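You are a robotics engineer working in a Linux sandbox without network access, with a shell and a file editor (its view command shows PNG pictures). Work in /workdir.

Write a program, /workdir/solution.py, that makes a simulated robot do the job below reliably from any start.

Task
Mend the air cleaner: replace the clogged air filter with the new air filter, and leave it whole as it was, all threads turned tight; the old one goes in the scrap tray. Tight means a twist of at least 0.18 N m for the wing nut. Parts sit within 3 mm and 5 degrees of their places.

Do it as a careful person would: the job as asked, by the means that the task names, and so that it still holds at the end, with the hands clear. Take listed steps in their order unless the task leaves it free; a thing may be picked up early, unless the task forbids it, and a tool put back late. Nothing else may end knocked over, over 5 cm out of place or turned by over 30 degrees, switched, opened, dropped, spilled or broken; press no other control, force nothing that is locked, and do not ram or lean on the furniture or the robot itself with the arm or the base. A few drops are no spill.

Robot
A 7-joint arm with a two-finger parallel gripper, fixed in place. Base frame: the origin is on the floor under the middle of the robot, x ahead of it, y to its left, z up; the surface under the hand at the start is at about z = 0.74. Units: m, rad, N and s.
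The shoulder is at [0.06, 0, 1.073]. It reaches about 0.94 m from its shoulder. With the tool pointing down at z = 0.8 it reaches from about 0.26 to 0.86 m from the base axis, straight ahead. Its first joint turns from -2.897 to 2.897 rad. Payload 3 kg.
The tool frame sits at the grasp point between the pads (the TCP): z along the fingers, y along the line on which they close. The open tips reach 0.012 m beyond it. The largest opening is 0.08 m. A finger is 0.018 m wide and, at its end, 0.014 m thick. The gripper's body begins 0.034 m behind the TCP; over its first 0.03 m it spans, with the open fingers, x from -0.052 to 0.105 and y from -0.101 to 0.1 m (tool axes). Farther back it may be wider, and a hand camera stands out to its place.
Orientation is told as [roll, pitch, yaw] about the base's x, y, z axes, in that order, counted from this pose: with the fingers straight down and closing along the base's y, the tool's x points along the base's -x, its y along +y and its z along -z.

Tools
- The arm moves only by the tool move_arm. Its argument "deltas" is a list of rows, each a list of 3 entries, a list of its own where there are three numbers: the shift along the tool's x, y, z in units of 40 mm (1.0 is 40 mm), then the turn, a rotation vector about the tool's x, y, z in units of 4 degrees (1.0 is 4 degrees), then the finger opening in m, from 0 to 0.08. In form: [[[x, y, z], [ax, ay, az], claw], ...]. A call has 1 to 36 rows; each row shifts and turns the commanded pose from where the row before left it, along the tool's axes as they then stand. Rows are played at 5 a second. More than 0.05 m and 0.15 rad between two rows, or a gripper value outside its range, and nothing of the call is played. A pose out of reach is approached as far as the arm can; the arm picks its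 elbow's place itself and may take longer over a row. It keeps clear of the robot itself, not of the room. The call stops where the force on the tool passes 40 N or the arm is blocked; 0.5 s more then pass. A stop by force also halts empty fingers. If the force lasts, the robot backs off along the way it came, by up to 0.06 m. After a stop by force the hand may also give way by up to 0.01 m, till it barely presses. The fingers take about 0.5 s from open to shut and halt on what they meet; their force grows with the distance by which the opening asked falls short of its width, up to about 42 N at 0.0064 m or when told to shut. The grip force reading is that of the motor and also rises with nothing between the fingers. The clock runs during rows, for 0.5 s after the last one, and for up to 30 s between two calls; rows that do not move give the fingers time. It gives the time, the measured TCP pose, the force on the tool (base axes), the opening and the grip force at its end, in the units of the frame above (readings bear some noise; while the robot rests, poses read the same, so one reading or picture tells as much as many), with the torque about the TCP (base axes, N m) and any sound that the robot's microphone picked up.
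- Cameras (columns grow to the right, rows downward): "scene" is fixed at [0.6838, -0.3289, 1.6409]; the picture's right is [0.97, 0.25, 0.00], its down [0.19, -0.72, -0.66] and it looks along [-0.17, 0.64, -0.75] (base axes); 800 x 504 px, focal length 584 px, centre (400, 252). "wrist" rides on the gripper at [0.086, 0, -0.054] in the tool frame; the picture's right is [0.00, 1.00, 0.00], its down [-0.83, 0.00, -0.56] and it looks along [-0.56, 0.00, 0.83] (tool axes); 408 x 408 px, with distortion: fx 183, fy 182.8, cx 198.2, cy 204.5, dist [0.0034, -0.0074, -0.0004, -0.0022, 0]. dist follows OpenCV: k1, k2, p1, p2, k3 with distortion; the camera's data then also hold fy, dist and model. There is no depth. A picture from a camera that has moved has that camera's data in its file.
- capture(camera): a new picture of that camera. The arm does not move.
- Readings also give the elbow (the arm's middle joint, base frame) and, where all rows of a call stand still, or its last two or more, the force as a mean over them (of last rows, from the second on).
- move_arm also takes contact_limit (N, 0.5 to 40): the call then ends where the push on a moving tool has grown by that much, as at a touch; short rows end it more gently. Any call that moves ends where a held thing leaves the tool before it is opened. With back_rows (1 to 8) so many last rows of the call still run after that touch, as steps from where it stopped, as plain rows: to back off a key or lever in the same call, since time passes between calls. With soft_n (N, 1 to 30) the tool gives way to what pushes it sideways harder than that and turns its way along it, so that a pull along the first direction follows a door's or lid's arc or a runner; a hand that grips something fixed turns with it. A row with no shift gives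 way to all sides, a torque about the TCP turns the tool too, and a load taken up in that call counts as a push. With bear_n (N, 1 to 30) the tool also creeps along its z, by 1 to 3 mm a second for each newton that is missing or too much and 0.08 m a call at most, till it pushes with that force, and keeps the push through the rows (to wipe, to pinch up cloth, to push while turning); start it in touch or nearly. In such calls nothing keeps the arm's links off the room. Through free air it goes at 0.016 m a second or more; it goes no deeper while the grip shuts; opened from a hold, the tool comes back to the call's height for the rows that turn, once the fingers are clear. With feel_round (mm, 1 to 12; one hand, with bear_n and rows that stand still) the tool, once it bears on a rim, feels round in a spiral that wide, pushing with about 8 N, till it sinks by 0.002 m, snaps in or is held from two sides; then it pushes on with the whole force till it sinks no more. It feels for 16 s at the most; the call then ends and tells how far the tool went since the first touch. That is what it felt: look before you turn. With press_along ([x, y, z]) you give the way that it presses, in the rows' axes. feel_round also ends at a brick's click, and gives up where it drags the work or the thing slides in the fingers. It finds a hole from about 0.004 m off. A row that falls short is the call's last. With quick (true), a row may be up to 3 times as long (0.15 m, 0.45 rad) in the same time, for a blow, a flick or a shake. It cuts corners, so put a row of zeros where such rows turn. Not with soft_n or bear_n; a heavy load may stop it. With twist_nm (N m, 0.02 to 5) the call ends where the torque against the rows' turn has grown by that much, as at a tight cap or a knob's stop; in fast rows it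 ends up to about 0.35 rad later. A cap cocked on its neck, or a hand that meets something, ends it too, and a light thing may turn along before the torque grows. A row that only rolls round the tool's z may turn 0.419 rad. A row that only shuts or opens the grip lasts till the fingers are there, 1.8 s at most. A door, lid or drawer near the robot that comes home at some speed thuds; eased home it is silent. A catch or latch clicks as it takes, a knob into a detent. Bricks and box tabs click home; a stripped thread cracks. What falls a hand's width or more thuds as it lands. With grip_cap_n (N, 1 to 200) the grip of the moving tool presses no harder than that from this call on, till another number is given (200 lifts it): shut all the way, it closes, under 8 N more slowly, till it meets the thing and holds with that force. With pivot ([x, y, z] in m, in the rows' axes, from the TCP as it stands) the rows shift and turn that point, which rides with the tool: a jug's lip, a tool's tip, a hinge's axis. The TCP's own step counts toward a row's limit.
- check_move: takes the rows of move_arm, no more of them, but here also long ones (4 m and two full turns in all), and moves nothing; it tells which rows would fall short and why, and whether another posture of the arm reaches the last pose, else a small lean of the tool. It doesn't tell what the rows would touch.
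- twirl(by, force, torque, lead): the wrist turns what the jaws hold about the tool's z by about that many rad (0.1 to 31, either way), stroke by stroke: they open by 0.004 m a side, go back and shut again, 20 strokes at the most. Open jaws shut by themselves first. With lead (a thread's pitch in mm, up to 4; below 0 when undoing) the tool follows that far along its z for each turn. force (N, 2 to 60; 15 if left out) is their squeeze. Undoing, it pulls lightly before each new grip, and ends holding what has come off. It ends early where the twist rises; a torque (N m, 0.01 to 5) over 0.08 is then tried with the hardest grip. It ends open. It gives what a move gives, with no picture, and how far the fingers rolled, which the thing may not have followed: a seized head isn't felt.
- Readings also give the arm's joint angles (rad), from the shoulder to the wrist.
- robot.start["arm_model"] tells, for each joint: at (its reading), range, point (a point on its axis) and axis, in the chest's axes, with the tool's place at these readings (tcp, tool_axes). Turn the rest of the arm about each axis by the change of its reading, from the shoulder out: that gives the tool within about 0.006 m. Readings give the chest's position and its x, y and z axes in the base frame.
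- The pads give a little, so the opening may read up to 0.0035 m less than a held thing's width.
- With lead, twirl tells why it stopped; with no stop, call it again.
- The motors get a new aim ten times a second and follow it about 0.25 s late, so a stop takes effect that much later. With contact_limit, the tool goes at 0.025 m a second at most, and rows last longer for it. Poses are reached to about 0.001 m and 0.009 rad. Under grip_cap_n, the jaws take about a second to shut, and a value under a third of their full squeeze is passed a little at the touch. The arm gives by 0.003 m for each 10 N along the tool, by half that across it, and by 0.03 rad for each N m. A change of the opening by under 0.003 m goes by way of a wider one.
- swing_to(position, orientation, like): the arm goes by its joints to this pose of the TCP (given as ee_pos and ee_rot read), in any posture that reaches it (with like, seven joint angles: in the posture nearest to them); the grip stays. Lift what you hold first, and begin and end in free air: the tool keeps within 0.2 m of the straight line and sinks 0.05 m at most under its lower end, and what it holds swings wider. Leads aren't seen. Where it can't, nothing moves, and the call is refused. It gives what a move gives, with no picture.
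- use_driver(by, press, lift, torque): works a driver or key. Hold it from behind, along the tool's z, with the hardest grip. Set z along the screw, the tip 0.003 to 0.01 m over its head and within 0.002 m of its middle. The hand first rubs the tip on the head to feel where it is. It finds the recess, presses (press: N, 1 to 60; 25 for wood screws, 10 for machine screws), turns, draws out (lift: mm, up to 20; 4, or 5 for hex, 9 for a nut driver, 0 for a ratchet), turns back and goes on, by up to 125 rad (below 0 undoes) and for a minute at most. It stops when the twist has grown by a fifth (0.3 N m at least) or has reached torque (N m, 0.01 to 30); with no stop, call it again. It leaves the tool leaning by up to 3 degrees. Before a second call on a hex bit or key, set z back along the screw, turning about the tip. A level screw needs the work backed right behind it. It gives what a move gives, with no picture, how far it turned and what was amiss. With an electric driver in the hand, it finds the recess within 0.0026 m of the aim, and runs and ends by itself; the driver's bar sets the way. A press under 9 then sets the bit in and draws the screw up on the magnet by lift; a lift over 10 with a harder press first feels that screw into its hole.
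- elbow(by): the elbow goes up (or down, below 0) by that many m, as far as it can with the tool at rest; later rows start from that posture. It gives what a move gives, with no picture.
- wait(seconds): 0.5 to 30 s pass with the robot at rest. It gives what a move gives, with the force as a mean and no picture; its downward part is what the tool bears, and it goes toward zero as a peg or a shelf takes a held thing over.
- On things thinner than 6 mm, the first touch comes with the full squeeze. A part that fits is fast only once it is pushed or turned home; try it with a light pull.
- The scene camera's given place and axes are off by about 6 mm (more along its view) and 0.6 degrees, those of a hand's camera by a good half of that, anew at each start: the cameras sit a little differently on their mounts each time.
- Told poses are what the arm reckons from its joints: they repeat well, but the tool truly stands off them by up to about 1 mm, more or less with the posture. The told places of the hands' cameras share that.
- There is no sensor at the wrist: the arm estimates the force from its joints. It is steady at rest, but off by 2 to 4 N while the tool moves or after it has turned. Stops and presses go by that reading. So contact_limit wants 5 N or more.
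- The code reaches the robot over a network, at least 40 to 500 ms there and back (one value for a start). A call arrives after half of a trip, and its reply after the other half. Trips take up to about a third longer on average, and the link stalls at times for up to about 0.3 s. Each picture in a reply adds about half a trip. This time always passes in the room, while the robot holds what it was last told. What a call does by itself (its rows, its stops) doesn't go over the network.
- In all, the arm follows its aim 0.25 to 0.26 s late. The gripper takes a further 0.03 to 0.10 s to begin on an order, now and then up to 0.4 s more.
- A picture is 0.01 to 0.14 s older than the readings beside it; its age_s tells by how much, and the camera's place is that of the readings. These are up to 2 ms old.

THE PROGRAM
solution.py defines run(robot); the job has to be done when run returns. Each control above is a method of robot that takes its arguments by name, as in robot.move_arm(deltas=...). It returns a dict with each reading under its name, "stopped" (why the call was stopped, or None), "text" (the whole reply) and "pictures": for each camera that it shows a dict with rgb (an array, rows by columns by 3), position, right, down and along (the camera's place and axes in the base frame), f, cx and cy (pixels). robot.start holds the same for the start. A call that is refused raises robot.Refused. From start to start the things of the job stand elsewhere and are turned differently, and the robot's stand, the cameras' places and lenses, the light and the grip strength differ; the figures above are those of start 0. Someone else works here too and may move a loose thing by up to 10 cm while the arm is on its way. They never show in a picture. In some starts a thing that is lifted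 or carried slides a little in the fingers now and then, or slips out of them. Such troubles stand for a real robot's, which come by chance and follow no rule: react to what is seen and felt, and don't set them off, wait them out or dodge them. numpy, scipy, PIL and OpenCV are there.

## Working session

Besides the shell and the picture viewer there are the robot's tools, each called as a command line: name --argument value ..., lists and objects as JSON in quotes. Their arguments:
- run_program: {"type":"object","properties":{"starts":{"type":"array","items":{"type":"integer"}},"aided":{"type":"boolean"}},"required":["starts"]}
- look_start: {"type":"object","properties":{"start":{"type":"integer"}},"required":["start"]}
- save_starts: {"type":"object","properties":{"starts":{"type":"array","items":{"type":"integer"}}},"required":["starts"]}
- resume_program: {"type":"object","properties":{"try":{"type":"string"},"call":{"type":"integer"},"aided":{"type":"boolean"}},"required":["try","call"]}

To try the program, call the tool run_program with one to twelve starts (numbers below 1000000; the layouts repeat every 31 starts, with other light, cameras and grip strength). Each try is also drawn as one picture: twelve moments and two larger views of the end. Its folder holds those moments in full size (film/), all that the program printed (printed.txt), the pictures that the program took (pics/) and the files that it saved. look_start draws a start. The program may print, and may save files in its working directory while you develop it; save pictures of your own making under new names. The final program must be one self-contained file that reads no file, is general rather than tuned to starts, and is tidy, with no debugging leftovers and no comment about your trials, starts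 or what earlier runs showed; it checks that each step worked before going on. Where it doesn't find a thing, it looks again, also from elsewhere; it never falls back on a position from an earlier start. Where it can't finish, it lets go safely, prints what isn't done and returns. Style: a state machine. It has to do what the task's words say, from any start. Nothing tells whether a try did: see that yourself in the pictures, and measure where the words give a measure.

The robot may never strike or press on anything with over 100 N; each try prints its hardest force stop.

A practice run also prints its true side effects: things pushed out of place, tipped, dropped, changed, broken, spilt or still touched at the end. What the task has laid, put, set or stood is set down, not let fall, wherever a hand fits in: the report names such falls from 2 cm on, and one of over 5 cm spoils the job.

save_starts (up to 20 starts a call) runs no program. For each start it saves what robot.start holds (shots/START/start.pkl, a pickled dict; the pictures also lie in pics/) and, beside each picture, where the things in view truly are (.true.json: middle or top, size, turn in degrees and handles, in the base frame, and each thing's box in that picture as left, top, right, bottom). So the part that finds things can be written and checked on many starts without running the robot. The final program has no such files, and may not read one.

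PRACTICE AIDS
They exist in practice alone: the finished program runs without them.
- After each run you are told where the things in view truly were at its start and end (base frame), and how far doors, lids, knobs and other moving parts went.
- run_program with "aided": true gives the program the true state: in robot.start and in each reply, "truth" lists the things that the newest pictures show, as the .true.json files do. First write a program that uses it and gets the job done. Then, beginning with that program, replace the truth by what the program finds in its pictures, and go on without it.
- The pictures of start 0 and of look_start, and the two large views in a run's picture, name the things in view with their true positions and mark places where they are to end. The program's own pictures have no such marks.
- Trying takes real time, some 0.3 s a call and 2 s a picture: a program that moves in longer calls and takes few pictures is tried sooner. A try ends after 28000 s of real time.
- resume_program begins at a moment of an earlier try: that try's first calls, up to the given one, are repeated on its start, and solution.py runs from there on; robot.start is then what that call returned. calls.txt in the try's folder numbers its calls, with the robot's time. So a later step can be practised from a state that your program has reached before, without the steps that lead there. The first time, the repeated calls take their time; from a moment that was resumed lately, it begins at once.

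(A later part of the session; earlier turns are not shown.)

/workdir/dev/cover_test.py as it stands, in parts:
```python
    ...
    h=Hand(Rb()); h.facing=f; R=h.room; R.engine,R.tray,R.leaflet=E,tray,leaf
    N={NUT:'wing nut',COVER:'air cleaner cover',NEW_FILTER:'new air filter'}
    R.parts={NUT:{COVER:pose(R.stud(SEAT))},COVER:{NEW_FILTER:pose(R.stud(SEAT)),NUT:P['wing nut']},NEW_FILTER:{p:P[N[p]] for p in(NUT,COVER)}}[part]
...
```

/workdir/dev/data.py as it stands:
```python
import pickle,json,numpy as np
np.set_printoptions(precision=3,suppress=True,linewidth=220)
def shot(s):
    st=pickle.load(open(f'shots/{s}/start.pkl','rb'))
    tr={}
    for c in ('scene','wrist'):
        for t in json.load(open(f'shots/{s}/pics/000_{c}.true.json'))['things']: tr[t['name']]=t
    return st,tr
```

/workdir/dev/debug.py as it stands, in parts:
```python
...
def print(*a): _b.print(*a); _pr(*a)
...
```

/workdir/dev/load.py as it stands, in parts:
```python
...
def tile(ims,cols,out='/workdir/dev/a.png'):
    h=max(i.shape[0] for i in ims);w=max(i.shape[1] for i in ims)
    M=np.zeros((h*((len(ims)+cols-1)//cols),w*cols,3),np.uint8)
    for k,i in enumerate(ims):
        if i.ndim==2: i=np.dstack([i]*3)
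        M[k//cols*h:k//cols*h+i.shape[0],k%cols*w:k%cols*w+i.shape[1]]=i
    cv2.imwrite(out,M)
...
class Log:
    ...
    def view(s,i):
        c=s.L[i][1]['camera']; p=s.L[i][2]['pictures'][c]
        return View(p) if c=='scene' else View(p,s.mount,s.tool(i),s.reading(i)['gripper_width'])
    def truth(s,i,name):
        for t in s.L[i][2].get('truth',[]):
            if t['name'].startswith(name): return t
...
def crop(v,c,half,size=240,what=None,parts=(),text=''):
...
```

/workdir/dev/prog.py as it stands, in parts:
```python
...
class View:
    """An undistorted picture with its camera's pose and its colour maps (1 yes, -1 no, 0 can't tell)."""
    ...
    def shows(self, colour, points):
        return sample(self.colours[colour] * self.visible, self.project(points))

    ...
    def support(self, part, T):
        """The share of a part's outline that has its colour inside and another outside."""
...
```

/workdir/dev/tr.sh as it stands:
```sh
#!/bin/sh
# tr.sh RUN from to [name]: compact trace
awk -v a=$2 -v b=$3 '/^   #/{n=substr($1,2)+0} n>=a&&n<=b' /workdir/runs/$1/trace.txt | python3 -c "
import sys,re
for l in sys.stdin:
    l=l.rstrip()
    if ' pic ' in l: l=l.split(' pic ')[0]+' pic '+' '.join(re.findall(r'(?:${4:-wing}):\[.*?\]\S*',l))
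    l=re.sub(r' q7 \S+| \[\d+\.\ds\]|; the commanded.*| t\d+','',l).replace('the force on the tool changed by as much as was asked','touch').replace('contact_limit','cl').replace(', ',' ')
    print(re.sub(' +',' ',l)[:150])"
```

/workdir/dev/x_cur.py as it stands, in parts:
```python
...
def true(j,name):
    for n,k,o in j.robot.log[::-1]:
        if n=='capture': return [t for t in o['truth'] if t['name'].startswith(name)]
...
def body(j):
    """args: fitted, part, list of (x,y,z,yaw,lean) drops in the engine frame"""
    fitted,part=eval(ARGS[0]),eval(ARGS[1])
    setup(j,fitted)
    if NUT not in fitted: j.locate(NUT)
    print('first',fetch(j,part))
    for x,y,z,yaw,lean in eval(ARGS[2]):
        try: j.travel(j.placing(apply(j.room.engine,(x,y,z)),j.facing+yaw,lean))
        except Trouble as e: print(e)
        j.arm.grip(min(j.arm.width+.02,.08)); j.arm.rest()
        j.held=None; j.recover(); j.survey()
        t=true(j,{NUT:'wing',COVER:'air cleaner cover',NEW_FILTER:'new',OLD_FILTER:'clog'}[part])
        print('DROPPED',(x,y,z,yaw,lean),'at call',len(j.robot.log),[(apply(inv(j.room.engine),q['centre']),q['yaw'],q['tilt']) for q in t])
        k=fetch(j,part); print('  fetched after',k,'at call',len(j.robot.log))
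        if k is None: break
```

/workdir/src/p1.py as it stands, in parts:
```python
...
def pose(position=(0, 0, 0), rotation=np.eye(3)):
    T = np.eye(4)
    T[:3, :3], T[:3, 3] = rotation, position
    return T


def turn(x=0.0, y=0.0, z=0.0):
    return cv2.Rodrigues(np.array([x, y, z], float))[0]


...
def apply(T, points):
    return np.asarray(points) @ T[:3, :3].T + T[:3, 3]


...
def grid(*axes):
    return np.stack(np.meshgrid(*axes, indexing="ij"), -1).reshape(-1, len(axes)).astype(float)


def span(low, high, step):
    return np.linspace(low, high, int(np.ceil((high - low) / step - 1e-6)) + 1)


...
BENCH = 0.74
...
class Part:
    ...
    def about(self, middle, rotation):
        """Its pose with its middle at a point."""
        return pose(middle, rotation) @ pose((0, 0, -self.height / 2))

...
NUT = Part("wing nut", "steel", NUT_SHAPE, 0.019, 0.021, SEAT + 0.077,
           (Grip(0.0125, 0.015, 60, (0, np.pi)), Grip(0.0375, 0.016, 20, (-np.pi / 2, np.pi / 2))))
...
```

```bash
cd /workdir && dev/tr.sh 028_start29 70 96 | cut -c1-150 | grep -v "sightings\|examine"; echo ....; dev/tr.sh 028_start29 122 185 | cut -c1-150 | grep -v "examine"
```

```text
 #70 r10 [0.515 0.1907 0.8008] [0.005 0.002 -0.216] F [0.8 0.4 -0.1] Mz 0.0 w 0.0484 stops so far: 1 the hardest at 40 N
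 #71 pic wing:[0.513 0.185 0.75]y-127.0t180
 #72 r17 [0.5151 0.1915 0.8004] [-0.002 0.005 1.784] F [3.5 2.0 -0.4] Mz 0.1 w 0.0484 stops so far: 1 the hardest at 40 N
 #73 pic wing:[0.513 0.185 0.75]y-127.0t180
 recognise (<[0.5159 0.1893 0.7616] yaw -109.0 tilt 74.4> 0.5601)
 find_tumbled(wing nut (view view view) [0.5152 0.1903 0.7505]) -> <[0.5159 0.1893 0.7616] yaw -109.0 tilt 74.4> 
 choose(<generator object Hand.grasps at 0x7fac9064cca0> (wing nut)) -> (<[0.5061 0.1787 0.7656] yaw -128.5 tilt 160.1> Grip(width=0.0125 height=0.015
 #74 r11 [0.5059 0.1785 0.8137] [0.0 -0.344 0.902] F [4.1 3.3 0.0] Mz 0.28 w 0.0284 stops so far: 1 the hardest at 40 N
 #75 pic wing:[0.513 0.185 0.75]y-127.0t180
 follow <[0.5159 0.1893 0.7616] yaw -109.0 tilt 74.4> (<[0.5166 0.1878 0.7616] yaw -113.1 tilt 74.4> 0.5797)
 #76 r13 {'cl': 5.5} [0.5061 0.1796 0.7655] [-0.002 -0.344 0.904] F [-0.4 -0.9 0.1] Mz 0.02 w 0.0284 stops so far: 1 the hardest at 40 N
 #77 r1 {'grip_cap_n': 60} [0.5061 0.1793 0.7656] [0.007 -0.349 0.9] F [-0.6 -1.0 1.0] Mz -0.09 w 0.0122 stops so far: 1 the hardest at 40 N
 #78 r2 [0.5062 0.1787 0.7854] [0.007 -0.349 0.9] F [-1.3 -2.2 -1.8] Mz -0.17 w 0.0122 stops so far: 1 the hardest at 40 N
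 lift(wing nut 0.0200) -> None <[-0.0118 0. 0.0085] yaw 180.0 tilt 125.6>
 #79 check_move every row is in reach
 choose(<generator object Hand.placings at 0x7faca0e3c760>) -> (<[0.4837 0.4176 0.7563] yaw -90.0 tilt 125.6> Grip(width=0.0125 height=0.015 squeeze=6
 #80 r13 [0.5049 0.4392 0.891] [0.0 -0.005 0.78] F [-1.8 -2.8 -0.7] Mz -0.09 w 0.0119 stops so far: 1 the hardest at 40 N
 #81 pic wing:[0.506 0.441 0.871]y-135.0t160
 check_hold() -> True <[-0.0118 0. 0.0085] yaw 180.0 tilt 125.6>
 #82 r18 [0.484 0.4174 0.781] [-0.002 0.953 1.574] F [-5.2 -3.6 1.5] Mz 0.15 w 0.0119 stops so far: 1 the hardest at 40 N
 #83 r11 {'cl': 5.5} [0.4842 0.4176 0.7741] [0.0 0.953 1.574] F [0.8 -0.3 0.1] Mz -0.01 w 0.0119 stops so far: 1 the hardest at 40 N stopped in row 4:
 #84 r8 {'cl': 5.5} [0.4844 0.4181 0.7733] [0.0 0.953 1.574] F [0.3 -0.4 -0.4] Mz -0.02 w 0.0119 stops so far: 1 the hardest at 40 N stopped in row 3:
 lower(<[0.4837 0.4176 0.7563] yaw -90.0 tilt 125.6>) -> 0.0170 
 trouble: the wing nut has met something on its way down at 85
 #85 r0 {'seconds': 0.5} [0.4834 0.4176 0.7737] [-0.002 0.953 1.574] F [0.5 0.4 -0.6] Mz -0.05 w 0.0119 stops so far: 1 the hardest at 40 N
 #86 r4 {'cl': 12} [0.4843 0.4173 0.7888] [0.0 0.953 1.574] F [-0.9 0.4 -0.8] Mz 0.13 w 0.0119 stops so far: 1 the hardest at 40 N
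 #87 r0 {'seconds': 0.5} [0.4842 0.4175 0.7888] [-0.002 0.953 1.574] F [-1.0 0.6 -0.5] Mz 0.14 w 0.0119 stops so far: 1 the hardest at 40 N
 #88 check_move every row is in reach
 choose(<generator object Hand.placings at 0x7faca0e3c760>) -> (<[0.4837 0.4176 0.7563] yaw -90.0 tilt 125.6> Grip(width=0.0125 height=0.015 squeeze=6
 #89 r17 [0.5038 0.4383 0.8917] [-0.002 -0.004 0.787] F [3.0 1.6 -2.8] Mz 0.04 w 0.0119 stops so far: 1 the hardest at 40 N
 #90 pic wing:[0.505 0.44 0.872]y-135.0t156
 check_hold() -> True <[-0.0118 0. 0.0085] yaw 180.0 tilt 125.6>
 #91 r18 [0.4836 0.4187 0.7814] [-0.002 0.948 1.567] F [-1.8 1.0 -0.3] Mz 0.19 w 0.0119 stops so far: 1 the hardest at 40 N
 #92 r11 {'cl': 5.5} [0.4836 0.4175 0.7731] [0.0 0.948 1.567] F [0.6 -0.4 -0.5] Mz -0.04 w 0.0119 stops so far: 1 the hardest at 40 N stopped in row 5
 #93 r8 {'cl': 5.5} [0.4839 0.4177 0.772] [0.0 0.946 1.567] F [-0.6 1.1 1.3] Mz -0.06 w 0.012 stops so far: 1 the hardest at 40 N stopped in row 3: to
 lower(<[0.4837 0.4176 0.7563] yaw -90.0 tilt 125.6>) -> 0.0157 
 #94 r0 {'seconds': 0.5} [0.4838 0.4179 0.7721] [0.0 0.948 1.567] F [-0.5 1.1 1.1] Mz -0.07 w 0.012 stops so far: 1 the hardest at 40 N
 #95 r24 [0.5615 0.2987 1.1009] [-0.004 -0.002 0.786] F [2.9 1.7 -1.6] Mz 0.04 w 0.0119 stops so far: 1 the hardest at 40 N
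 #96 pic wing:[0.562 0.299 1.082]y-135.0t149
 search(TRAY_PATTERN) -> (<[0.8171 0.184 0.74 ] yaw 135.0 tilt 0.0> 0.8221) 
....
 #122 r3 [0.562 0.2977 1.1003] [0.002 -0.002 0.787] F [-0.7 -2.5 1.1] Mz -0.21 w 0.0481 stops so far: 1 the hardest at 40 N
 #123 pic wing:[0.6 0.342 0.903]y131.0t0
 sightings(wing nut) -> ((<[0.3185 0.7511 0.7468] yaw -46.4 tilt 90.0> 0.5455) (<[0.4053 0.3001 0.7468] yaw -11.6 tilt 90.0> 0.3056)) 
 #124 r24 [0.339 0.7429 0.7963] [0.0 0.002 0.784] F [-1.0 -1.2 0.1] Mz -0.06 w 0.0481 stops so far: 1 the hardest at 40 N
 #125 pic wing:[0.6 0.342 0.903]y131.0t0
 sightings(wing nut) -> () 
 #126 r10 [0.3121 0.7434 0.796] [-0.002 0.0 -0.215] F [-3.4 -3.1 1.8] Mz -0.23 w 0.0481 stops so far: 1 the hardest at 40 N
 #127 pic wing:[0.6 0.342 0.903]y131.0t0
 #128 r17 [0.3117 0.7434 0.7965] [-0.003 0.001 1.784] F [0.8 -1.9 0.1] Mz 0.05 w 0.0481 stops so far: 1 the hardest at 40 N
 #129 pic wing:[0.6 0.342 0.903]y131.0t0
 recognise (<[0.3091 0.7721 0.7339] yaw -17.9 tilt 56.3> 0.0335)
 sightings(wing nut) -> () 
 find_tumbled(wing nut (view view view) [0.3109 0.7438 0.7468]) -> None 
 #130 r21 [0.6541 0.3899 0.953] [0.002 0.003 0.787] F [-2.2 -1.3 0.4] Mz 0.09 w 0.0481 stops so far: 1 the hardest at 40 N
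 #131 pic wing:[0.6 0.342 0.903]y131.0t0
 recognise (<[0.6094 0.3476 0.898 ] yaw 56.0 tilt 0.0> 0.2083)
 find_fitted(wing nut) -> None 
 sightings(wing nut) -> () 
 #132 r10 [0.6116 0.348 0.9524] [0.0 0.003 -0.215] F [-2.6 -2.9 1.4] Mz -0.15 w 0.0481 stops so far: 1 the hardest at 40 N
 #133 pic wing:[0.6 0.342 0.903]y131.0t0
 #134 r17 [0.6112 0.3479 0.9529] [-0.002 0.002 1.785] F [0.2 -1.6 -0.4] Mz -0.04 w 0.0481 stops so far: 1 the hardest at 40 N
 #135 pic wing:[0.6 0.342 0.903]y131.0t0
 recognise (<[0.5978 0.3432 0.8922] yaw -47.4 tilt 8.5> 0.5379)
 sightings(wing nut) -> () 
 find_tumbled(wing nut (view view view) [0.6112 0.3473 0.9025]) -> <[0.5978 0.3432 0.8922] yaw -47.4 tilt 8.5> 
 choose(<generator object Hand.pinches at 0x7fac90c4de70>) -> (<[0.5982 0.3426 0.8974] yaw -135.0 tilt 180.0> Grip(width=0.08 height=0 squeeze=15 spin
 #136 r10 [0.5986 0.3424 0.9578] [0.0 -0.003 0.786] F [-0.3 -0.5 -0.3] Mz -0.08 w 0.08 stops so far: 1 the hardest at 40 N
 #137 r16 {'cl': 5.5} [0.5983 0.3423 0.8962] [0.0 -0.004 0.787] F [-1.1 -1.3 1.4] Mz 0.11 w 0.08 stops so far: 1 the hardest at 40 N
 #138 r1 {'grip_cap_n': 15} [0.6011 0.3382 0.897] [-0.003 0.005 0.778] F [2.5 -9.3 0.9] Mz -0.04 w 0.04 stops so far: 1 the hardest at 40 N
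 #139 r34 {'cl': 5.5} [0.5881 0.3224 0.8972] [0.0 -0.003 0.787] F [0.6 0.2 1.2] Mz -0.02 w 0.0146 stops so far: 1 the hardest at 40 N stopped in row 8
 #140 r29 {'cl': 5.5} [0.5412 0.222 0.8996] [0.004 0.003 0.787] F [0.1 0.9 -1.3] Mz -0.13 w 0.0146 stops so far: 1 the hardest at 40 N
 #141 r1 [0.5417 0.2208 0.8996] [0.004 0.003 0.787] F [0.3 1.0 -2.0] Mz -0.15 w 0.0146 stops so far: 1 the hardest at 40 N
 #142 r1 [0.5403 0.2209 0.8997] [-0.007 0.0 0.787] F [0.5 -0.3 -1.7] Mz -0.13 w 0.0146 stops so far: 1 the hardest at 40 N
 trouble: there is no room for the hand at 143
 #143 r1 [0.54 0.221 0.8998] [-0.005 0.0 0.787] F [-0.1 -0.6 -1.4] Mz -0.15 w 0.0307 stops so far: 1 the hardest at 40 N
 #144 r5 [0.5403 0.221 0.9807] [-0.005 0.0 0.787] F [0.5 -1.2 -2.3] Mz -0.03 w 0.0307 stops so far: 1 the hardest at 40 N
 #145 r4 [0.5834 0.2624 0.9551] [0.002 0.0 0.785] F [0.6 -0.7 0.4] Mz 0.01 w 0.0306 stops so far: 1 the hardest at 40 N
 #146 pic wing:[0.588 0.267 0.964]y137.0t2
 sightings(wing nut) -> () 
 #147 r10 [0.5418 0.2191 0.9544] [0.0 0.004 -0.211] F [-1.6 -0.4 -0.2] Mz -0.22 w 0.0306 stops so far: 1 the hardest at 40 N
 #148 pic wing:[0.548 0.218 0.963]y80.0t2
 #149 r17 [0.5411 0.2193 0.9546] [-0.002 0.002 1.782] F [0.8 0.9 0.2] Mz -0.08 w 0.0306 stops so far: 1 the hardest at 40 N
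 #150 pic wing:[0.539 0.226 0.963]y-166.0t2
 recognise (<[0.601 0.1936 0.9548] yaw -173.9 tilt 161.2> 0.1650)
 sightings(wing nut) -> () 
 find_tumbled(wing nut (view view view) [0.5411 0.2198 0.9046]) -> None 
 #151 r14 [0.5629 0.2978 1.0995] [-0.004 0.004 0.789] F [-1.1 -0.6 -1.2] Mz -0.01 w 0.0307 stops so far: 1 the hardest at 40 N
 #152 pic wing:[0.567 0.302 1.108]y137.0t2
 sightings(wing nut) -> ((<[0.2904 0.7382 0.7468] yaw 114.7 tilt 90.0> 0.5238) (<[0.3942 0.2981 0.7468] yaw 23.9 tilt 90.0> 0.3250)) 
 #153 r24 [0.3312 0.7472 0.7977] [-0.002 -0.002 0.779] F [-1.3 0.5 -0.4] Mz -0.18 w 0.0306 stops so far: 1 the hardest at 40 N
 #154 pic wing:[0.335 0.752 0.806]y137.0t1
 sightings(wing nut) -> () 
 #155 r10 [0.3004 0.7437 0.7977] [0.003 -0.002 -0.216] F [-2.6 -1.2 -1.5] Mz -0.22 w 0.0307 stops so far: 1 the hardest at 40 N
 #156 pic wing:[0.307 0.742 0.806]y80.0t1
 #157 r17 [0.2993 0.7439 0.7967] [0.0 0.004 1.785] F [2.6 0.7 -1.4] Mz 0.02 w 0.0307 stops so far: 1 the hardest at 40 N
 #158 pic wing:[0.298 0.75 0.806]y-166.0t2
 recognise (<[0.3344 0.7401 0.7773] yaw 97.2 tilt 23.9> 0.1576)
 sightings(wing nut) -> () 
 find_tumbled(wing nut (view view view) [0.2999 0.7426 0.7468]) -> None 
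 #159 r21 [0.6546 0.3889 0.9501] [0.005 0.0 0.787] F [1.0 0.9 -0.1] Mz -0.05 w 0.0307 stops so far: 1 the hardest at 40 N
 #160 pic wing:[0.659 0.394 0.959]y137.0t1
 recognise (None 0.0000)
 find_fitted(wing nut) -> None 
 sightings(wing nut) -> () 
 #161 r10 [0.6111 0.3474 0.9514] [0.002 -0.004 -0.217] F [-0.7 -1.6 -0.7] Mz -0.25 w 0.0306 stops so far: 1 the hardest at 40 N
 #162 pic wing:[0.617 0.346 0.96]y79.0t1
 #163 r17 [0.612 0.3468 0.9513] [0.005 -0.002 1.787] F [2.1 1.0 -1.2] Mz -0.09 w 0.0307 stops so far: 1 the hardest at 40 N
 #164 pic wing:[0.61 0.353 0.96]y-166.0t1
 recognise (<[0.6408 0.2799 0.9201] yaw 49.6 tilt 101.8> 0.2779)
 sightings(wing nut) -> () 
 find_tumbled(wing nut (view view view) [0.6112 0.3473 0.9025]) -> None 
 #165 r14 [0.4405 0.3316 0.7967] [0.002 -0.002 0.787] F [-0.1 -0.7 0.9] Mz -0.07 w 0.0307 stops so far: 1 the hardest at 40 N
 #166 pic wing:[0.445 0.336 0.806]y137.0t1
 sightings(wing nut) -> ((<[0.5188 0.484 0.7468] yaw 64.4 tilt 90.0> 0.3582)) 
 #167 r10 [0.3986 0.2885 0.7971] [0.003 0.0 -0.215] F [-2.1 -1.0 1.5] Mz -0.13 w 0.0307 stops so far: 1 the hardest at 40 N
 #168 pic wing:[0.405 0.287 0.806]y79.0t1
 #169 r17 [0.3982 0.2884 0.7969] [-0.002 0.005 1.785] F [1.5 1.1 -0.7] Mz 0.06 w 0.0307 stops so far: 1 the hardest at 40 N
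 #170 pic wing:[0.396 0.295 0.806]y-166.0t1
 recognise (<[0.3875 0.2934 0.7363] yaw 38.7 tilt 63.5> 0.4348)
 sightings(wing nut) -> ((<[0.5188 0.484 0.7468] yaw 64.4 tilt 90.0> 0.3582)) 
 find_tumbled(wing nut (view view view) [0.3985 0.2885 0.7468]) -> None 
 #171 r18 [0.4207 0.4672 1.0992] [-0.002 0.005 0.787] F [0.4 -1.5 -0.8] Mz -0.05 w 0.0307 stops so far: 1 the hardest at 40 N
 #172 pic wing:[0.425 0.472 1.108]y136.0t1
 sightings(wing nut) -> ((<[0.1097 0.7867 0.7468] yaw 48.1 tilt 90.0> 0.5789) (<[0.3881 0.2893 0.7468] yaw 120.9 tilt 90.0> 0.4359) (<[0.3063 0.7419 0
 #173 r22 [0.1954 0.7062 1.1001] [0.003 0.004 0.789] F [-0.4 -1.3 -0.4] Mz -0.07 w 0.0306 stops so far: 2 the hardest at 40 N stopped in row 13: the f
 trouble: the arm stopped: stopped in row 13: the force on the tool passed its limit at 40 N (the readings are from after the stop)
 #174 r1 [0.1958 0.7061 1.1004] [-0.005 0.007 0.789] F [-0.3 -1.6 -0.2] Mz -0.01 w 0.0466 heard: thud stops so far: 2 the hardest at 40 N
 #175 r1 [0.1958 0.7061 1.1004] [-0.005 0.007 0.789] F [-0.4 -1.7 -0.1] Mz -0.01 w 0.0466 stops so far: 2 the hardest at 40 N
 #176 r23 [0.5837 0.2615 0.9557] [-0.004 0.0 0.786] F [-0.2 -0.4 -0.1] Mz -0.02 w 0.0466 stops so far: 2 the hardest at 40 N
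 #177 pic wing:[0.268 0.639 0.75]y132.0t0
 sightings(wing nut) -> () 
 #178 r10 [0.5404 0.2198 0.9557] [0.005 -0.005 -0.216] F [-1.5 -0.9 0.4] Mz -0.01 w 0.0466 stops so far: 2 the hardest at 40 N
 #179 pic wing:[0.268 0.639 0.75]y132.0t0
 #180 r17 [0.5405 0.2196 0.9546] [0.001 0.005 1.786] F [1.9 0.7 0.0] Mz 0.07 w 0.0466 stops so far: 2 the hardest at 40 N
 #181 pic wing:[0.268 0.639 0.75]y132.0t0
 recognise (<[0.5985 0.1927 0.9176] yaw 25.3 tilt 42.6> 0.1703)
 sightings(wing nut) -> () 
 find_tumbled(wing nut (view view view) [0.5411 0.2198 0.9046]) -> None 
 #182 r14 [0.5622 0.2974 1.1002] [0.002 0.002 0.789] F [0.2 -0.3 0.0] Mz -0.08 w 0.0466 stops so far: 2 the hardest at 40 N
 #183 pic wing:[0.268 0.639 0.75]y132.0t0
 sightings(wing nut) -> ((<[0.2958 0.7583 0.7468] yaw 34.0 tilt 90.0> 0.5000) (<[0.2712 0.6425 0.74 ] yaw 129.5 tilt 0.0> 0.4736) (<[0.4041 0.2757 0.7
 #184 r10 [0.6541 0.3888 0.9523] [0.003 0.0 0.782] F [-0.4 -0.3 0.7] Mz 0.08 w 0.0466 stops so far: 2 the hardest at 40 N
 #185 pic wing:[0.268 0.639 0.75]y132.0t0
 recognise (None 0.0000)
 find_fitted(wing nut) -> None 
 sightings(wing nut) -> () 
```

```bash
cd /workdir && dev/tr.sh 028_start29 34 60 | cut -c1-170 | grep -v "examine"; cat dev/show.py; sed -n 20,80p dev/load.py; ls runs/028_start29/film
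```

```text
 #34 r3 [0.5617 0.298 1.1] [-0.003 0.0 0.789] F [1.7 1.5 -0.9] Mz -0.11 w 0.0484 stops so far: 1 the hardest at 40 N
 #35 pic wing:[0.495 0.146 0.746]y-31.0t90
 sightings(wing nut) -> ((<[0.5029 0.1576 0.7468] yaw -31.3 tilt 90.0> 1.0000) (<[0.2906 0.739 0.7468] yaw 112.3 tilt 90.0> 0.5000) (<[0.3926 0.2838 0
 #36 r14 [0.5393 0.1907 0.7968] [0.0 0.004 0.78] F [0.3 0.3 1.6] Mz 0.06 w 0.0484 stops so far: 1 the hardest at 40 N
 #37 pic wing:[0.495 0.146 0.746]y-31.0t90
 sightings(wing nut) -> ((<[0.5003 0.1539 0.7468] yaw -33.8 tilt 90.0> 1.0000)) 
 choose(<generator object Hand.grasps at 0x7fac9064cca0> (wing nut)) -> (<[0.4915 0.1406 0.7563] yaw -123.8 tilt 155.7> Grip(width=0.0375 height=0.016
 #38 r7 [0.4911 0.1408 0.8056] [0.0 -0.423 0.981] F [3.7 1.3 -1.2] Mz 0.16 w 0.0534 stops so far: 1 the hardest at 40 N
 #39 pic wing:[0.495 0.146 0.746]y-31.0t90
 follow <[0.5003 0.1539 0.7468] yaw -33.8 tilt 90.0> (<[0.5006 0.1554 0.7468] yaw -31.1 tilt 90.0> 0.9868)
 #40 r13 {'cl': 5.5} [0.491 0.14 0.7568] [0.002 -0.423 0.981] F [-1.6 0.7 1.9] Mz 0.02 w 0.0534 stops so far: 1 the hardest at 40 N
 #41 r1 {'grip_cap_n': 20} [0.491 0.14 0.7569] [0.002 -0.423 0.981] F [-1.2 0.8 1.7] Mz 0.0 w 0.0372 stops so far: 1 the hardest at 40 N
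 #42 r2 [0.4904 0.1399 0.7759] [0.002 -0.421 0.981] F [-0.1 0.3 -1.8] Mz -0.16 w 0.0372 stops so far: 1 the hardest at 40 N
 lift(wing nut 0.0200) -> None <[-0.0111 0. 0.0161] yaw 180.0 tilt 114.2>
 #43 check_move every row is in reach
 #44 check_move every row is in reach
 choose(<generator object Hand.placings at 0x7faca0e3c760>) -> (<[0.4837 0.4253 0.761 ] yaw -90.0 tilt 131.4> Grip(width=0.0375 height=0.016 squeeze=2
 #45 r14 [0.5042 0.4388 0.8917] [0.0 -0.007 0.787] F [-2.0 -1.5 0.4] Mz -0.05 w 0.0372 stops so far: 1 the hardest at 40 N
 #46 pic wing:[0.506 0.44 0.879]y-47.0t67
 check_hold() -> True <[-0.0111 0. 0.0161] yaw 180.0 tilt 114.2>
 #47 r17 [0.4839 0.4251 0.7869] [-0.004 0.85 1.567] F [-5.4 0.2 3.3] Mz 0.12 w 0.0372 stops so far: 1 the hardest at 40 N
 #48 r11 {'cl': 5.5} [0.4837 0.4255 0.7626] [0.0 0.85 1.569] F [-0.2 -0.9 0.4] Mz 0.1 w 0.0371 stops so far: 1 the hardest at 40 N stopped in row 10: 
 #49 r3 {'cl': 5.5} [0.4839 0.4255 0.7624] [0.0 0.85 1.569] F [0.6 0.3 0.3] Mz -0.08 w 0.0371 stops so far: 1 the hardest at 40 N stopped in row 2: to
 lower(<[0.4837 0.4253 0.761 ] yaw -90.0 tilt 131.4>) -> 0.0014 
 #50 r1 [0.4839 0.4255 0.7624] [0.0 0.85 1.567] F [1.0 0.4 0.1] Mz -0.05 w 0.053 stops so far: 1 the hardest at 40 N
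 #51 r3 [0.4837 0.4251 0.8025] [0.0 0.85 1.569] F [0.7 -0.1 -2.4] Mz -0.23 w 0.053 stops so far: 1 the hardest at 40 N
 #52 r16 [0.5257 0.4596 0.8842] [0.005 -0.002 0.789] F [3.4 -0.2 -1.7] Mz 0.1 w 0.053 stops so far: 1 the hardest at 40 N
 #53 pic wing:[0.484 0.423 0.75]y-1.0t0
 sightings(wing nut) -> ((<[0.4843 0.4229 0.74 ] yaw 178.2 tilt 0.0> 1.0000)) 
 choose(<generator object Hand.grasps at 0x7fac9064cca0> (wing nut)) -> (<[0.4843 0.4229 0.755 ] yaw 178.2 tilt 180.0> Grip(width=0.0125 height=0.015 
 #54 r10 [0.4846 0.4224 0.7845] [0.004 0.003 -0.03] F [0.1 -1.1 -0.3] Mz 0.0 w 0.0281 stops so far: 1 the hardest at 40 N
 #55 pic wing:[0.484 0.423 0.75]y-1.0t0
 follow <[0.4843 0.4229 0.74 ] yaw 178.2 tilt 0.0> (<[0.4845 0.4217 0.74 ] yaw -178.1 tilt 0.0> 0.9403)
 #56 r8 {'cl': 5.5} [0.4845 0.4223 0.7558] [0.004 0.003 -0.028] F [0.7 -0.3 0.9] Mz 0.19 w 0.0281 stops so far: 1 the hardest at 40 N
 #57 r1 {'grip_cap_n': 60} [0.4845 0.4223 0.7554] [0.004 0.003 -0.028] F [1.0 0.2 0.5] Mz 0.17 w 0.0124 stops so far: 1 the hardest at 40 N
 #58 r2 [0.4841 0.4223 0.7749] [0.004 0.003 -0.028] F [0.7 0.2 -1.5] Mz 0.04 w 0.0124 stops so far: 1 the hardest at 40 N
 lift(wing nut 0.0200) -> None <[0.0002 0. 0.0154] yaw 180.0 tilt 179.8>
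 fetched after 1 at call 59
 #59 r23 [0.597 0.3194 0.9365] [-0.004 0.01 2.281] F [3.4 2.4 -2.3] Mz 0.15 w 0.0124 stops so far: 1 the hardest at 40 N
 #60 r1 [0.5969 0.3193 0.9365] [-0.002 0.01 2.29] F [3.4 2.5 -2.8] Mz 0.14 w 0.0324 stops so far: 1 the hardest at 40 N
from load import *
ims=[]
for a in sys.argv[1:]:
    if '_' in a: L=Log(a); continue
    v=L.view(int(a)); ims+=[cv2.putText(bgr(v),f'{L.name} {a}',(3,12),0,.45,(0,255,255)),maps(v)]
tile(ims,4)
    o[v.visible==0]//=3
    return o
def readlog(name):
    L=pickle.load(open(f'/workdir/runs/{name}/log.pkl','rb'))
    files={c:iter(sorted(glob.glob(f'/workdir/runs/{name}/pics/*_{c}.png'),key=lambda f:int(f.split('/')[-1].split('_')[0]))) for c in ('scene','wrist')}
    files={c:list(f) for c,f in files.items()}
    for n,k,o in L[:0:-1]:
        for c,p in o.get('pictures',{}).items(): p['rgb']=cv2.imread(files[c].pop())[...,::-1].copy()
    return L
class Log:
    def __init__(s,name):
        name,_,base=name.partition(':'); s.name=name; s.L=readlog(name); s.mount=np.eye(4)
        s.pics=[i for i,(n,k,o) in enumerate(s.L) if n=='capture']
        s.wrist=[i for i in s.pics if s.L[i][1]['camera']=='wrist']
        if base:
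            B=Log(base); s.mount,s.cover,s.engine=B.mount,B.cover,B.engine; return
        for k in range(len(s.wrist)-5):
            if abs(s.reading(s.wrist[k+1])['ee_pos'][2]-0.95)<.005: break
        V=[s.view(i) for i in s.wrist[k:k+6]]
        s.mount,s.cover=calibrate(V,find_closed_cleaner(V[0])[0])
        s.engine,_=search(V[:2],ENGINE_PATTERN,(*s.cover[:2,3],BENCH),0,span(-np.pi,np.pi,0.05))
    def reading(s,i):
        while 'ee_pos' not in s.L[i][2]: i-=1
        return s.L[i][2]
    def tool(s,i): return toolpose(s.reading(i))
    def view(s,i):
        c=s.L[i][1]['camera']; p=s.L[i][2]['pictures'][c]
        return View(p) if c=='scene' else View(p,s.mount,s.tool(i),s.reading(i)['gripper_width'])
    def truth(s,i,name):
        for t in s.L[i][2].get('truth',[]):
            if t['name'].startswith(name): return t
def draw(im,v,part,T,c=(0,255,0),k=1,o=(0,0)):
    for p in v.outline(part,T)[1]: cv2.circle(im,tuple(((p-o+.5)*k-.5).round().astype(int)),0 if k<3 else 1,c,-1)
    return im
def crop(v,c,half,size=240,what=None,parts=(),text=''):
    p=v.project(c); k=size/2/(half*v.scale(c)); o=p-(size/2)/k
    M=np.array([[k,0,(.5-o[0])*k-.5],[0,k,(.5-o[1])*k-.5]])
    src=bgr(v) if what is None else np.dstack([((v.colours[what]*v.visible+1)*127).astype(np.uint8)]*3)
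    im=cv2.warpAffine(src,M,(size,size),flags=cv2.INTER_CUBIC)
    for (part,T),col in zip(parts,((0,255,0),(0,255,255),(255,0,255))):
        if T is not None:
            for q in v.outline(part,T)[1]: cv2.circle(im,tuple(((q-o+.5)*k-.5).round().astype(int)),0,col,-1)
    return cv2.putText(im,text,(3,12),0,.4,(0,255,255))
00_289s.png
01_323s.png
02_382s.png
03_425s.png
04_478s.png
05_534s.png
06_635s.png
07_701s.png
08_777s.png
09_869s.png
10_1022s.png
11_1131s.png
```

View /workdir/runs/028_start29/film.png

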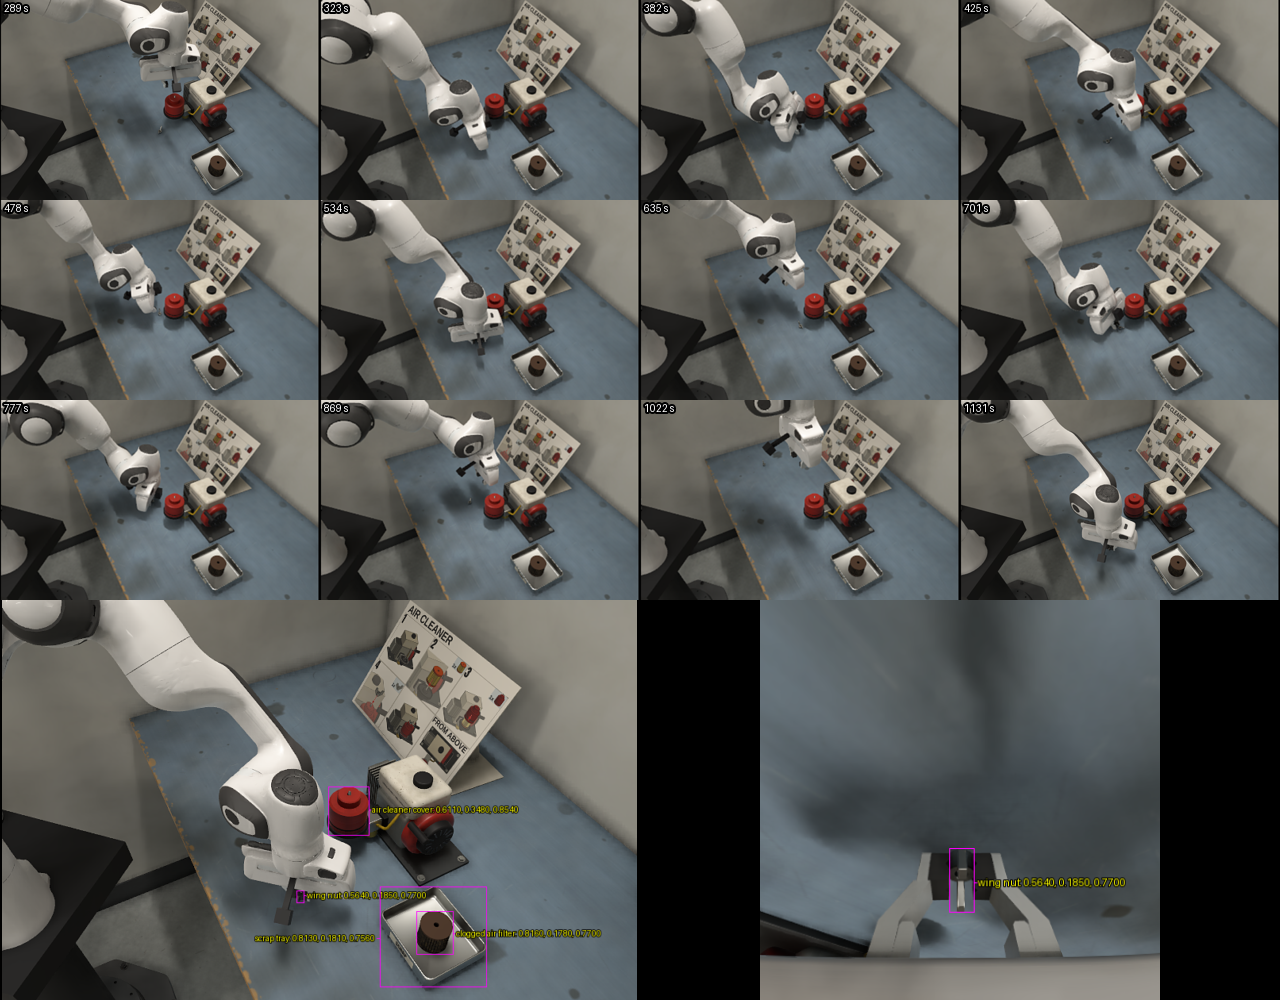

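```bash
cd /workdir && sed -i 's/| t\\d+/| stops so far: \\d+, the hardest at \\d+ N| t\\d+/' dev/tr.sh; dev/tr.sh 028_start29 6 20 | cut -c1-190 | grep -v "examine"; cat dev/data.py | head -30; ls shots | wc -l; cd dev; cat > t20.py <<'E'
from load import *
import json
for s in range(31):
    try: st=pickle.load(open(f'../shots/{s}/start.pkl','rb'))
    except Exception as e: print(s,e); continue
    tr=[json.load(open(f)) for f in glob.glob(f'../shots/{s}/pics/*scene*.true.json')][0]
    tr=tr['things'] if isinstance(tr,dict) and 'things' in tr else tr
    c=[t for t in tr if t['name']=='air cleaner cover'][0]
    E=pose((*c['centre'][:2],BENCH),turn(z=np.radians(c['yaw'])))
    v=View(st['pictures']['scene'])
    xs=span(-1,1,.01); ys=span(-.6,.8,.01)
    B=v.shows('blue',apply(E,grid(xs,ys,[0]))).reshape(len(xs),len(ys))>0
    cx=xs[B.sum(1)>20]; cy=ys[B.sum(0)>30]
    n=[apply(inv(E),t['centre'])[:2].round(2) for t in tr if t['name']=='new air filter']
    print(s,c['yaw'],cx[[0,-1]].round(2),cy[[0,-1]].round(2),n)
E
python t20.py
```

```text
 #6 r3 [0.5617 0.2982 1.0992] [0.002 0.002 0.789] F [-1.0 -0.6 0.5] Mz 0.11 w 0.048
 #7 pic wing:[0.568 0.307 0.75]y134.0t0
 sightings(wing nut) -> ((<[0.5698 0.3094 0.74 ] yaw 132.8 tilt 0.0> 0.9487)) 
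 #8 r9 [0.613 0.3508 0.9411] [-0.002 -0.005 0.78] F [-0.6 -0.2 0.0] Mz -0.05 w 0.048
 #9 pic wing:[0.568 0.307 0.75]y134.0t0
 recognise (None 0.0000)
 find_fitted(wing nut) -> None 
 sightings(wing nut) -> ((<[0.5684 0.3086 0.74 ] yaw 134.7 tilt 0.0> 0.9778)) 
 #10 r3 [0.6113 0.3517 0.941] [-0.002 -0.005 0.789] F [0.1 0.0 -0.2] Mz -0.03 w 0.048
 #11 pic wing:[0.568 0.307 0.75]y134.0t0
 recognise (None 0.0000)
 find_fitted(wing nut) -> None 
 sightings(wing nut) -> ((<[0.5688 0.3097 0.74 ] yaw 135.5 tilt 0.0> 0.8889)) 
 choose(<generator object Hand.pinches at 0x7fac90c4de70>) -> (<[0.5497 0.3036 0.7561] yaw 165.0 tilt 157.1> Grip(width=0.08 height=0 squeeze=15 spins
 #12 r16 [0.5267 0.3094 0.8104] [-0.001 -0.405 -0.262] F [-1.0 0.1 0.6] Mz -0.05 w 0.08
 #13 r15 {'cl': 5.5} [0.5494 0.3031 0.7555] [-0.001 -0.403 -0.26] F [0.0 0.5 -0.7] Mz 0.13 w 0.08
 #14 r1 {'grip_cap_n': 15} [0.5492 0.3032 0.7552] [-0.005 -0.398 -0.259] F [-0.4 1.9 -1.2] Mz -0.05 w 0.0037
 #15 r35 {'cl': 5.5} [0.4644 0.4132 0.7584] [-0.005 -0.398 -0.259] F [0.7 -3.1 0.0] Mz 0.1 w 0.0037
 #16 r1 [0.4647 0.412 0.7581] [-0.005 -0.396 -0.258] F [0.2 -2.4 0.3] Mz 0.12 w 0.0037
 trouble: there is no room for the hand at 17
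 #17 r1 [0.4647 0.412 0.7582] [-0.005 -0.396 -0.258] F [0.0 -2.1 0.6] Mz 0.1 w 0.0197
 #18 r12 [0.4634 0.4108 0.9804] [-0.005 -0.396 -0.258] F [-1.3 -1.7 -0.2] Mz 0.08 w 0.0197
 #19 r15 [0.5267 0.4597 0.883] [0.0 -0.003 0.784] F [1.2 -1.6 0.0] Mz -0.02 w 0.0197
 #20 pic wing:[0.484 0.406 0.75]y166.0t0
 sightings(wing nut) -> ((<[0.4844 0.4067 0.74 ] yaw 166.0 tilt 0.0> 1.0000)) 
 choose(<generator object Hand.grasps at 0x7fac9064cca0> (wing nut)) -> (<[0.4844 0.4067 0.755 ] yaw 166.0 tilt 180.0> Grip(width=0.0125 height=0.015 
import pickle,json,numpy as np
np.set_printoptions(precision=3,suppress=True,linewidth=220)
def shot(s):
    st=pickle.load(open(f'shots/{s}/start.pkl','rb'))
    tr={}
    for c in ('scene','wrist'):
        for t in json.load(open(f'shots/{s}/pics/000_{c}.true.json'))['things']: tr[t['name']]=t
    return st,tr
31
0 -45.0 [-0.55  0.51] [-0.3   0.51] [array([-0.23,  0.06])]
1 0.0 [-0.4   0.52] [-0.28  0.53] [array([-0.16, -0.09])]
2 -45.0 [-0.62  0.42] [-0.29  0.51] [array([-0.19,  0.09])]
3 0.0 [-0.64  0.47] [-0.3  0.5] [array([0.11, 0.  ])]
4 -45.0 [-0.65  0.28] [-0.29  0.51] [array([-0.15, -0.1 ])]
5 0.0 [-0.66  0.61] [-0.3   0.51] [array([-0.22,  0.09])]
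6 -45.0 [-0.61  0.66] [-0.3   0.47] [array([-0.2 ,  0.01])]
7 -45.0 [-0.67  0.6 ] [-0.24  0.52] [array([-0.31,  0.  ])]
8 0.0 [-0.64  0.65] [-0.29  0.52] [array([-0.12,  0.01])]
9 0.0 [-0.47  0.47] [-0.28  0.53] [array([-0.12, -0.01])]
10 -90.0 [-0.64  0.57] [-0.3   0.48] [array([-0.07,  0.  ])]
11 -45.0 [-0.65  0.41] [-0.26  0.55] [array([-0.28,  0.05])]
12 0.0 [-0.65  0.41] [-0.28  0.52] [array([-0.01, -0.12])]
13 0.0 [-0.65  0.45] [-0.29  0.52] [array([-0.14,  0.01])]
14 0.0 [-0.62  0.44] [-0.3   0.49] [array([-0.14, -0.01])]
15 -45.0 [-0.65  0.58] [-0.3   0.51] [array([-0.17,  0.  ])]
16 0.0 [-0.63  0.43] [-0.3   0.48] [array([-0.03, -0.18])]
17 -45.0 [-0.64  0.45] [-0.29  0.51] [array([-0.26,  0.09])]
18 0.0 [-0.61  0.65] [-0.29  0.51] [array([-0.14, -0.02])]
19 0.0 [-0.63  0.64] [-0.3   0.55] [array([-0.1 , -0.04])]
20 0.0 [-0.63  0.21] [-0.29  0.51] [array([-0.13, -0.03])]
21 -45.0 [-0.64  0.28] [-0.29  0.5 ] [array([-0.25, -0.09])]
22 0.0 [-0.62  0.41] [-0.28  0.52] [array([-0.12,  0.  ])]
23 -135.0 [-0.64  0.41] [-0.28  0.53] [array([-0.07, -0.01])]
24 0.0 [-0.66  0.4 ] [-0.28  0.53] [array([ 0.05, -0.15])]
25 -45.0 [-0.66  0.49] [-0.29  0.53] [array([-0.34,  0.06])]
26 -45.0 [-0.6   0.64] [-0.3   0.47] [array([-0.17,  0.02])]
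27 0.0 [-0.65  0.64] [-0.29  0.53] [array([-0.25, -0.02])]
28 -45.0 [-0.62  0.41] [-0.29  0.51] [array([-0.22, -0.05])]
29 -45.0 [-0.65  0.43] [-0.29  0.51] [array([-0.22,  0.04])]
30 0.0 [-0.57  0.53] [-0.3  0.5] [array([-0.  , -0.13])]
```

```bash
cd /workdir && dev/tr.sh 028_start29 21 33 | cut -c1-190 | grep -v "examine"; grep -m1 "passed its" runs/028_start29/trace.txt; cd dev; cat > t21.py <<'E'
from load import *
L=Log('028_start29:025_start29'); ims=[]
for i in (67,69,71,73,75,131,133,135):
    t=L.truth(i,'wing'); v=L.view(i); c=np.array(t['centre'])
    T=NUT.about(c+(0,0,.0005),turn(z=np.radians(t['yaw']))@turn(x=np.radians(t['tilt'])))
    ims+=[crop(v,c,.035,text=str(i)),crop(v,c,.035,what='steel',parts=[(NUT,T)],text=f'{v.support(NUT,T):.2f}')]
tile(ims,4)
E
python t21.py
```

```text
 #21 r12 [0.4842 0.4078 0.7844] [0.005 -0.003 -0.248] F [-0.1 -2.1 0.1] Mz 0.08 w 0.0287
 #22 pic wing:[0.484 0.406 0.75]y166.0t0
 follow <[0.4844 0.4067 0.74 ] yaw 166.0 tilt 0.0> (<[0.4859 0.407 0.74 ] yaw 159.0 tilt 0.0> 0.7596)
 #23 r1 [0.4847 0.4062 0.7855] [0.005 -0.003 -0.248] F [-0.4 -2.0 -0.1] Mz 0.06 w 0.0287
 #24 r8 {'cl': 5.5} [0.4847 0.4064 0.7549] [0.0 0.004 -0.239] F [-0.7 -1.1 1.2] Mz -0.04 w 0.0287
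 #25 r1 {'grip_cap_n': 60} [0.4848 0.4064 0.7549] [0.0 0.004 -0.239] F [-0.8 -0.8 1.3] Mz -0.05 w 0.0124
 #26 r2 [0.4846 0.4066 0.7748] [0.0 0.004 -0.239] F [-0.8 -1.2 -0.8] Mz -0.22 w 0.0124
 lift(wing nut 0.0200) -> None <[0.0004 0. 0.0149] yaw 180.0 tilt 179.8>
first 1
 #27 r22 [0.5789 0.3161 0.935] [-0.002 0.005 1.977] F [2.9 1.7 0.3] Mz -0.01 w 0.0124
 #28 r1 [0.579 0.3161 0.9352] [-0.002 0.005 1.986] F [2.6 2.0 -0.5] Mz 0.02 w 0.0324 heard: thud thud
 #29 r0 {'seconds': 0.5} [0.579 0.3161 0.9352] [-0.002 0.005 1.986] F [2.6 1.8 -0.4] Mz 0.04 w 0.0324
 #30 r1 [0.579 0.3161 0.9352] [-0.002 0.005 1.986] F [2.7 1.7 -0.3] Mz 0.06 w 0.0484
 #31 r3 [0.5788 0.3162 0.981] [-0.002 0.005 1.986] F [4.1 1.5 -1.5] Mz 0.02 w 0.0484
 #32 r14 [0.5617 0.298 1.1] [-0.003 0.0 0.787] F [2.1 1.2 -0.8] Mz -0.11 w 0.0484
 #33 pic wing:[0.495 0.146 0.746]y-31.0t90
 search(TRAY_PATTERN) -> (<[0.8167 0.184 0.74 ] yaw 135.5 tilt 0.0> 0.8182) 
DROPPED (0.0 -0.045 0.18 1.2 0) at call 34 [(array([ 0.0592 -0.2248 0.006 ]) -31.0 90)]
   #173 t1002 r22  [0.1954, 0.7062, 1.1001] [0.003, 0.004, 0.789] F [-0.4, -1.3, -0.4] Mz -0.07 w 0.0306 q7 0.374 stops so far: 2, the hardest at 40 N stopped in row 13: the force on the tool passed its limit at 40 N (the readings are from after the stop); the commanded pose is now the measured one
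```

View /workdir/dev/a.png

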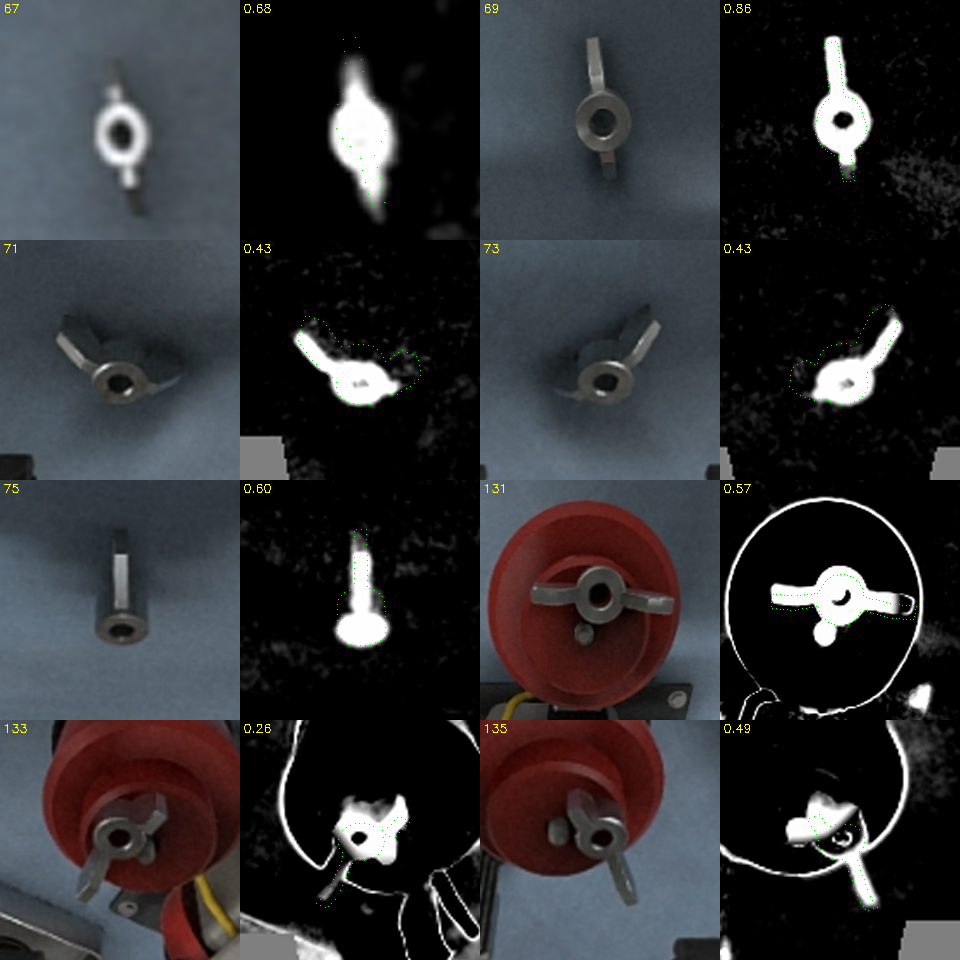

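```bash
cd /workdir && grep -n -m2 "stops so far" runs/028_start29/trace.txt | cut -c1-250;  grep -n -m2 -B3 "stops so far" runs/027_start29/trace.txt | cut -c1-250; python - <<'E'
import pickle
L=pickle.load(open('/workdir/runs/028_start29/log.pkl','rb'))
print(L[0][2]['text'][:600])
E
```

```text
1:   #1 t662 r15  [0.562, 0.297, 1.1005] [0.002, 0.0, 0.778] F [-1.7, 0.5, -0.5] Mz 0.11 w 0.048 q7 -0.267 stops so far: 1, the hardest at 40 N
5:   #4 t665 r3  [0.562, 0.2971, 1.1004] [0.002, 0.002, 0.789] F [-1.8, 0.5, -0.3] Mz 0.11 w 0.048 q7 -0.278 stops so far: 1, the hardest at 40 N
t: 658.6
ee_pos: [0.5462, 0.4094, 0.9782]
ee_rot: [0.012, 0.391, 1.667]
ft_force: [-1.5, 0.7, -0.3]
moment: [0.01, -0.2, 0.02]
gripper_width: 0.048
grip_force: 0.0
joint angles: [0.962, 0.517, -0.218, 1.576, -0.195, 1.319, -0.834]
elbow: [0.204, 0.1751, 1.308]
joints allow a turn about the tool's z of: [3.491, -2.967]
chest position: [-0.0, 0.0001, 1.0729]
chest axes: [[1.0, 0.0, -0.0001], [0.0, 1.0, -0.0001], [0.0001, 0.0001, 1.0]]
stops so far: 1, the hardest at 40 N
```

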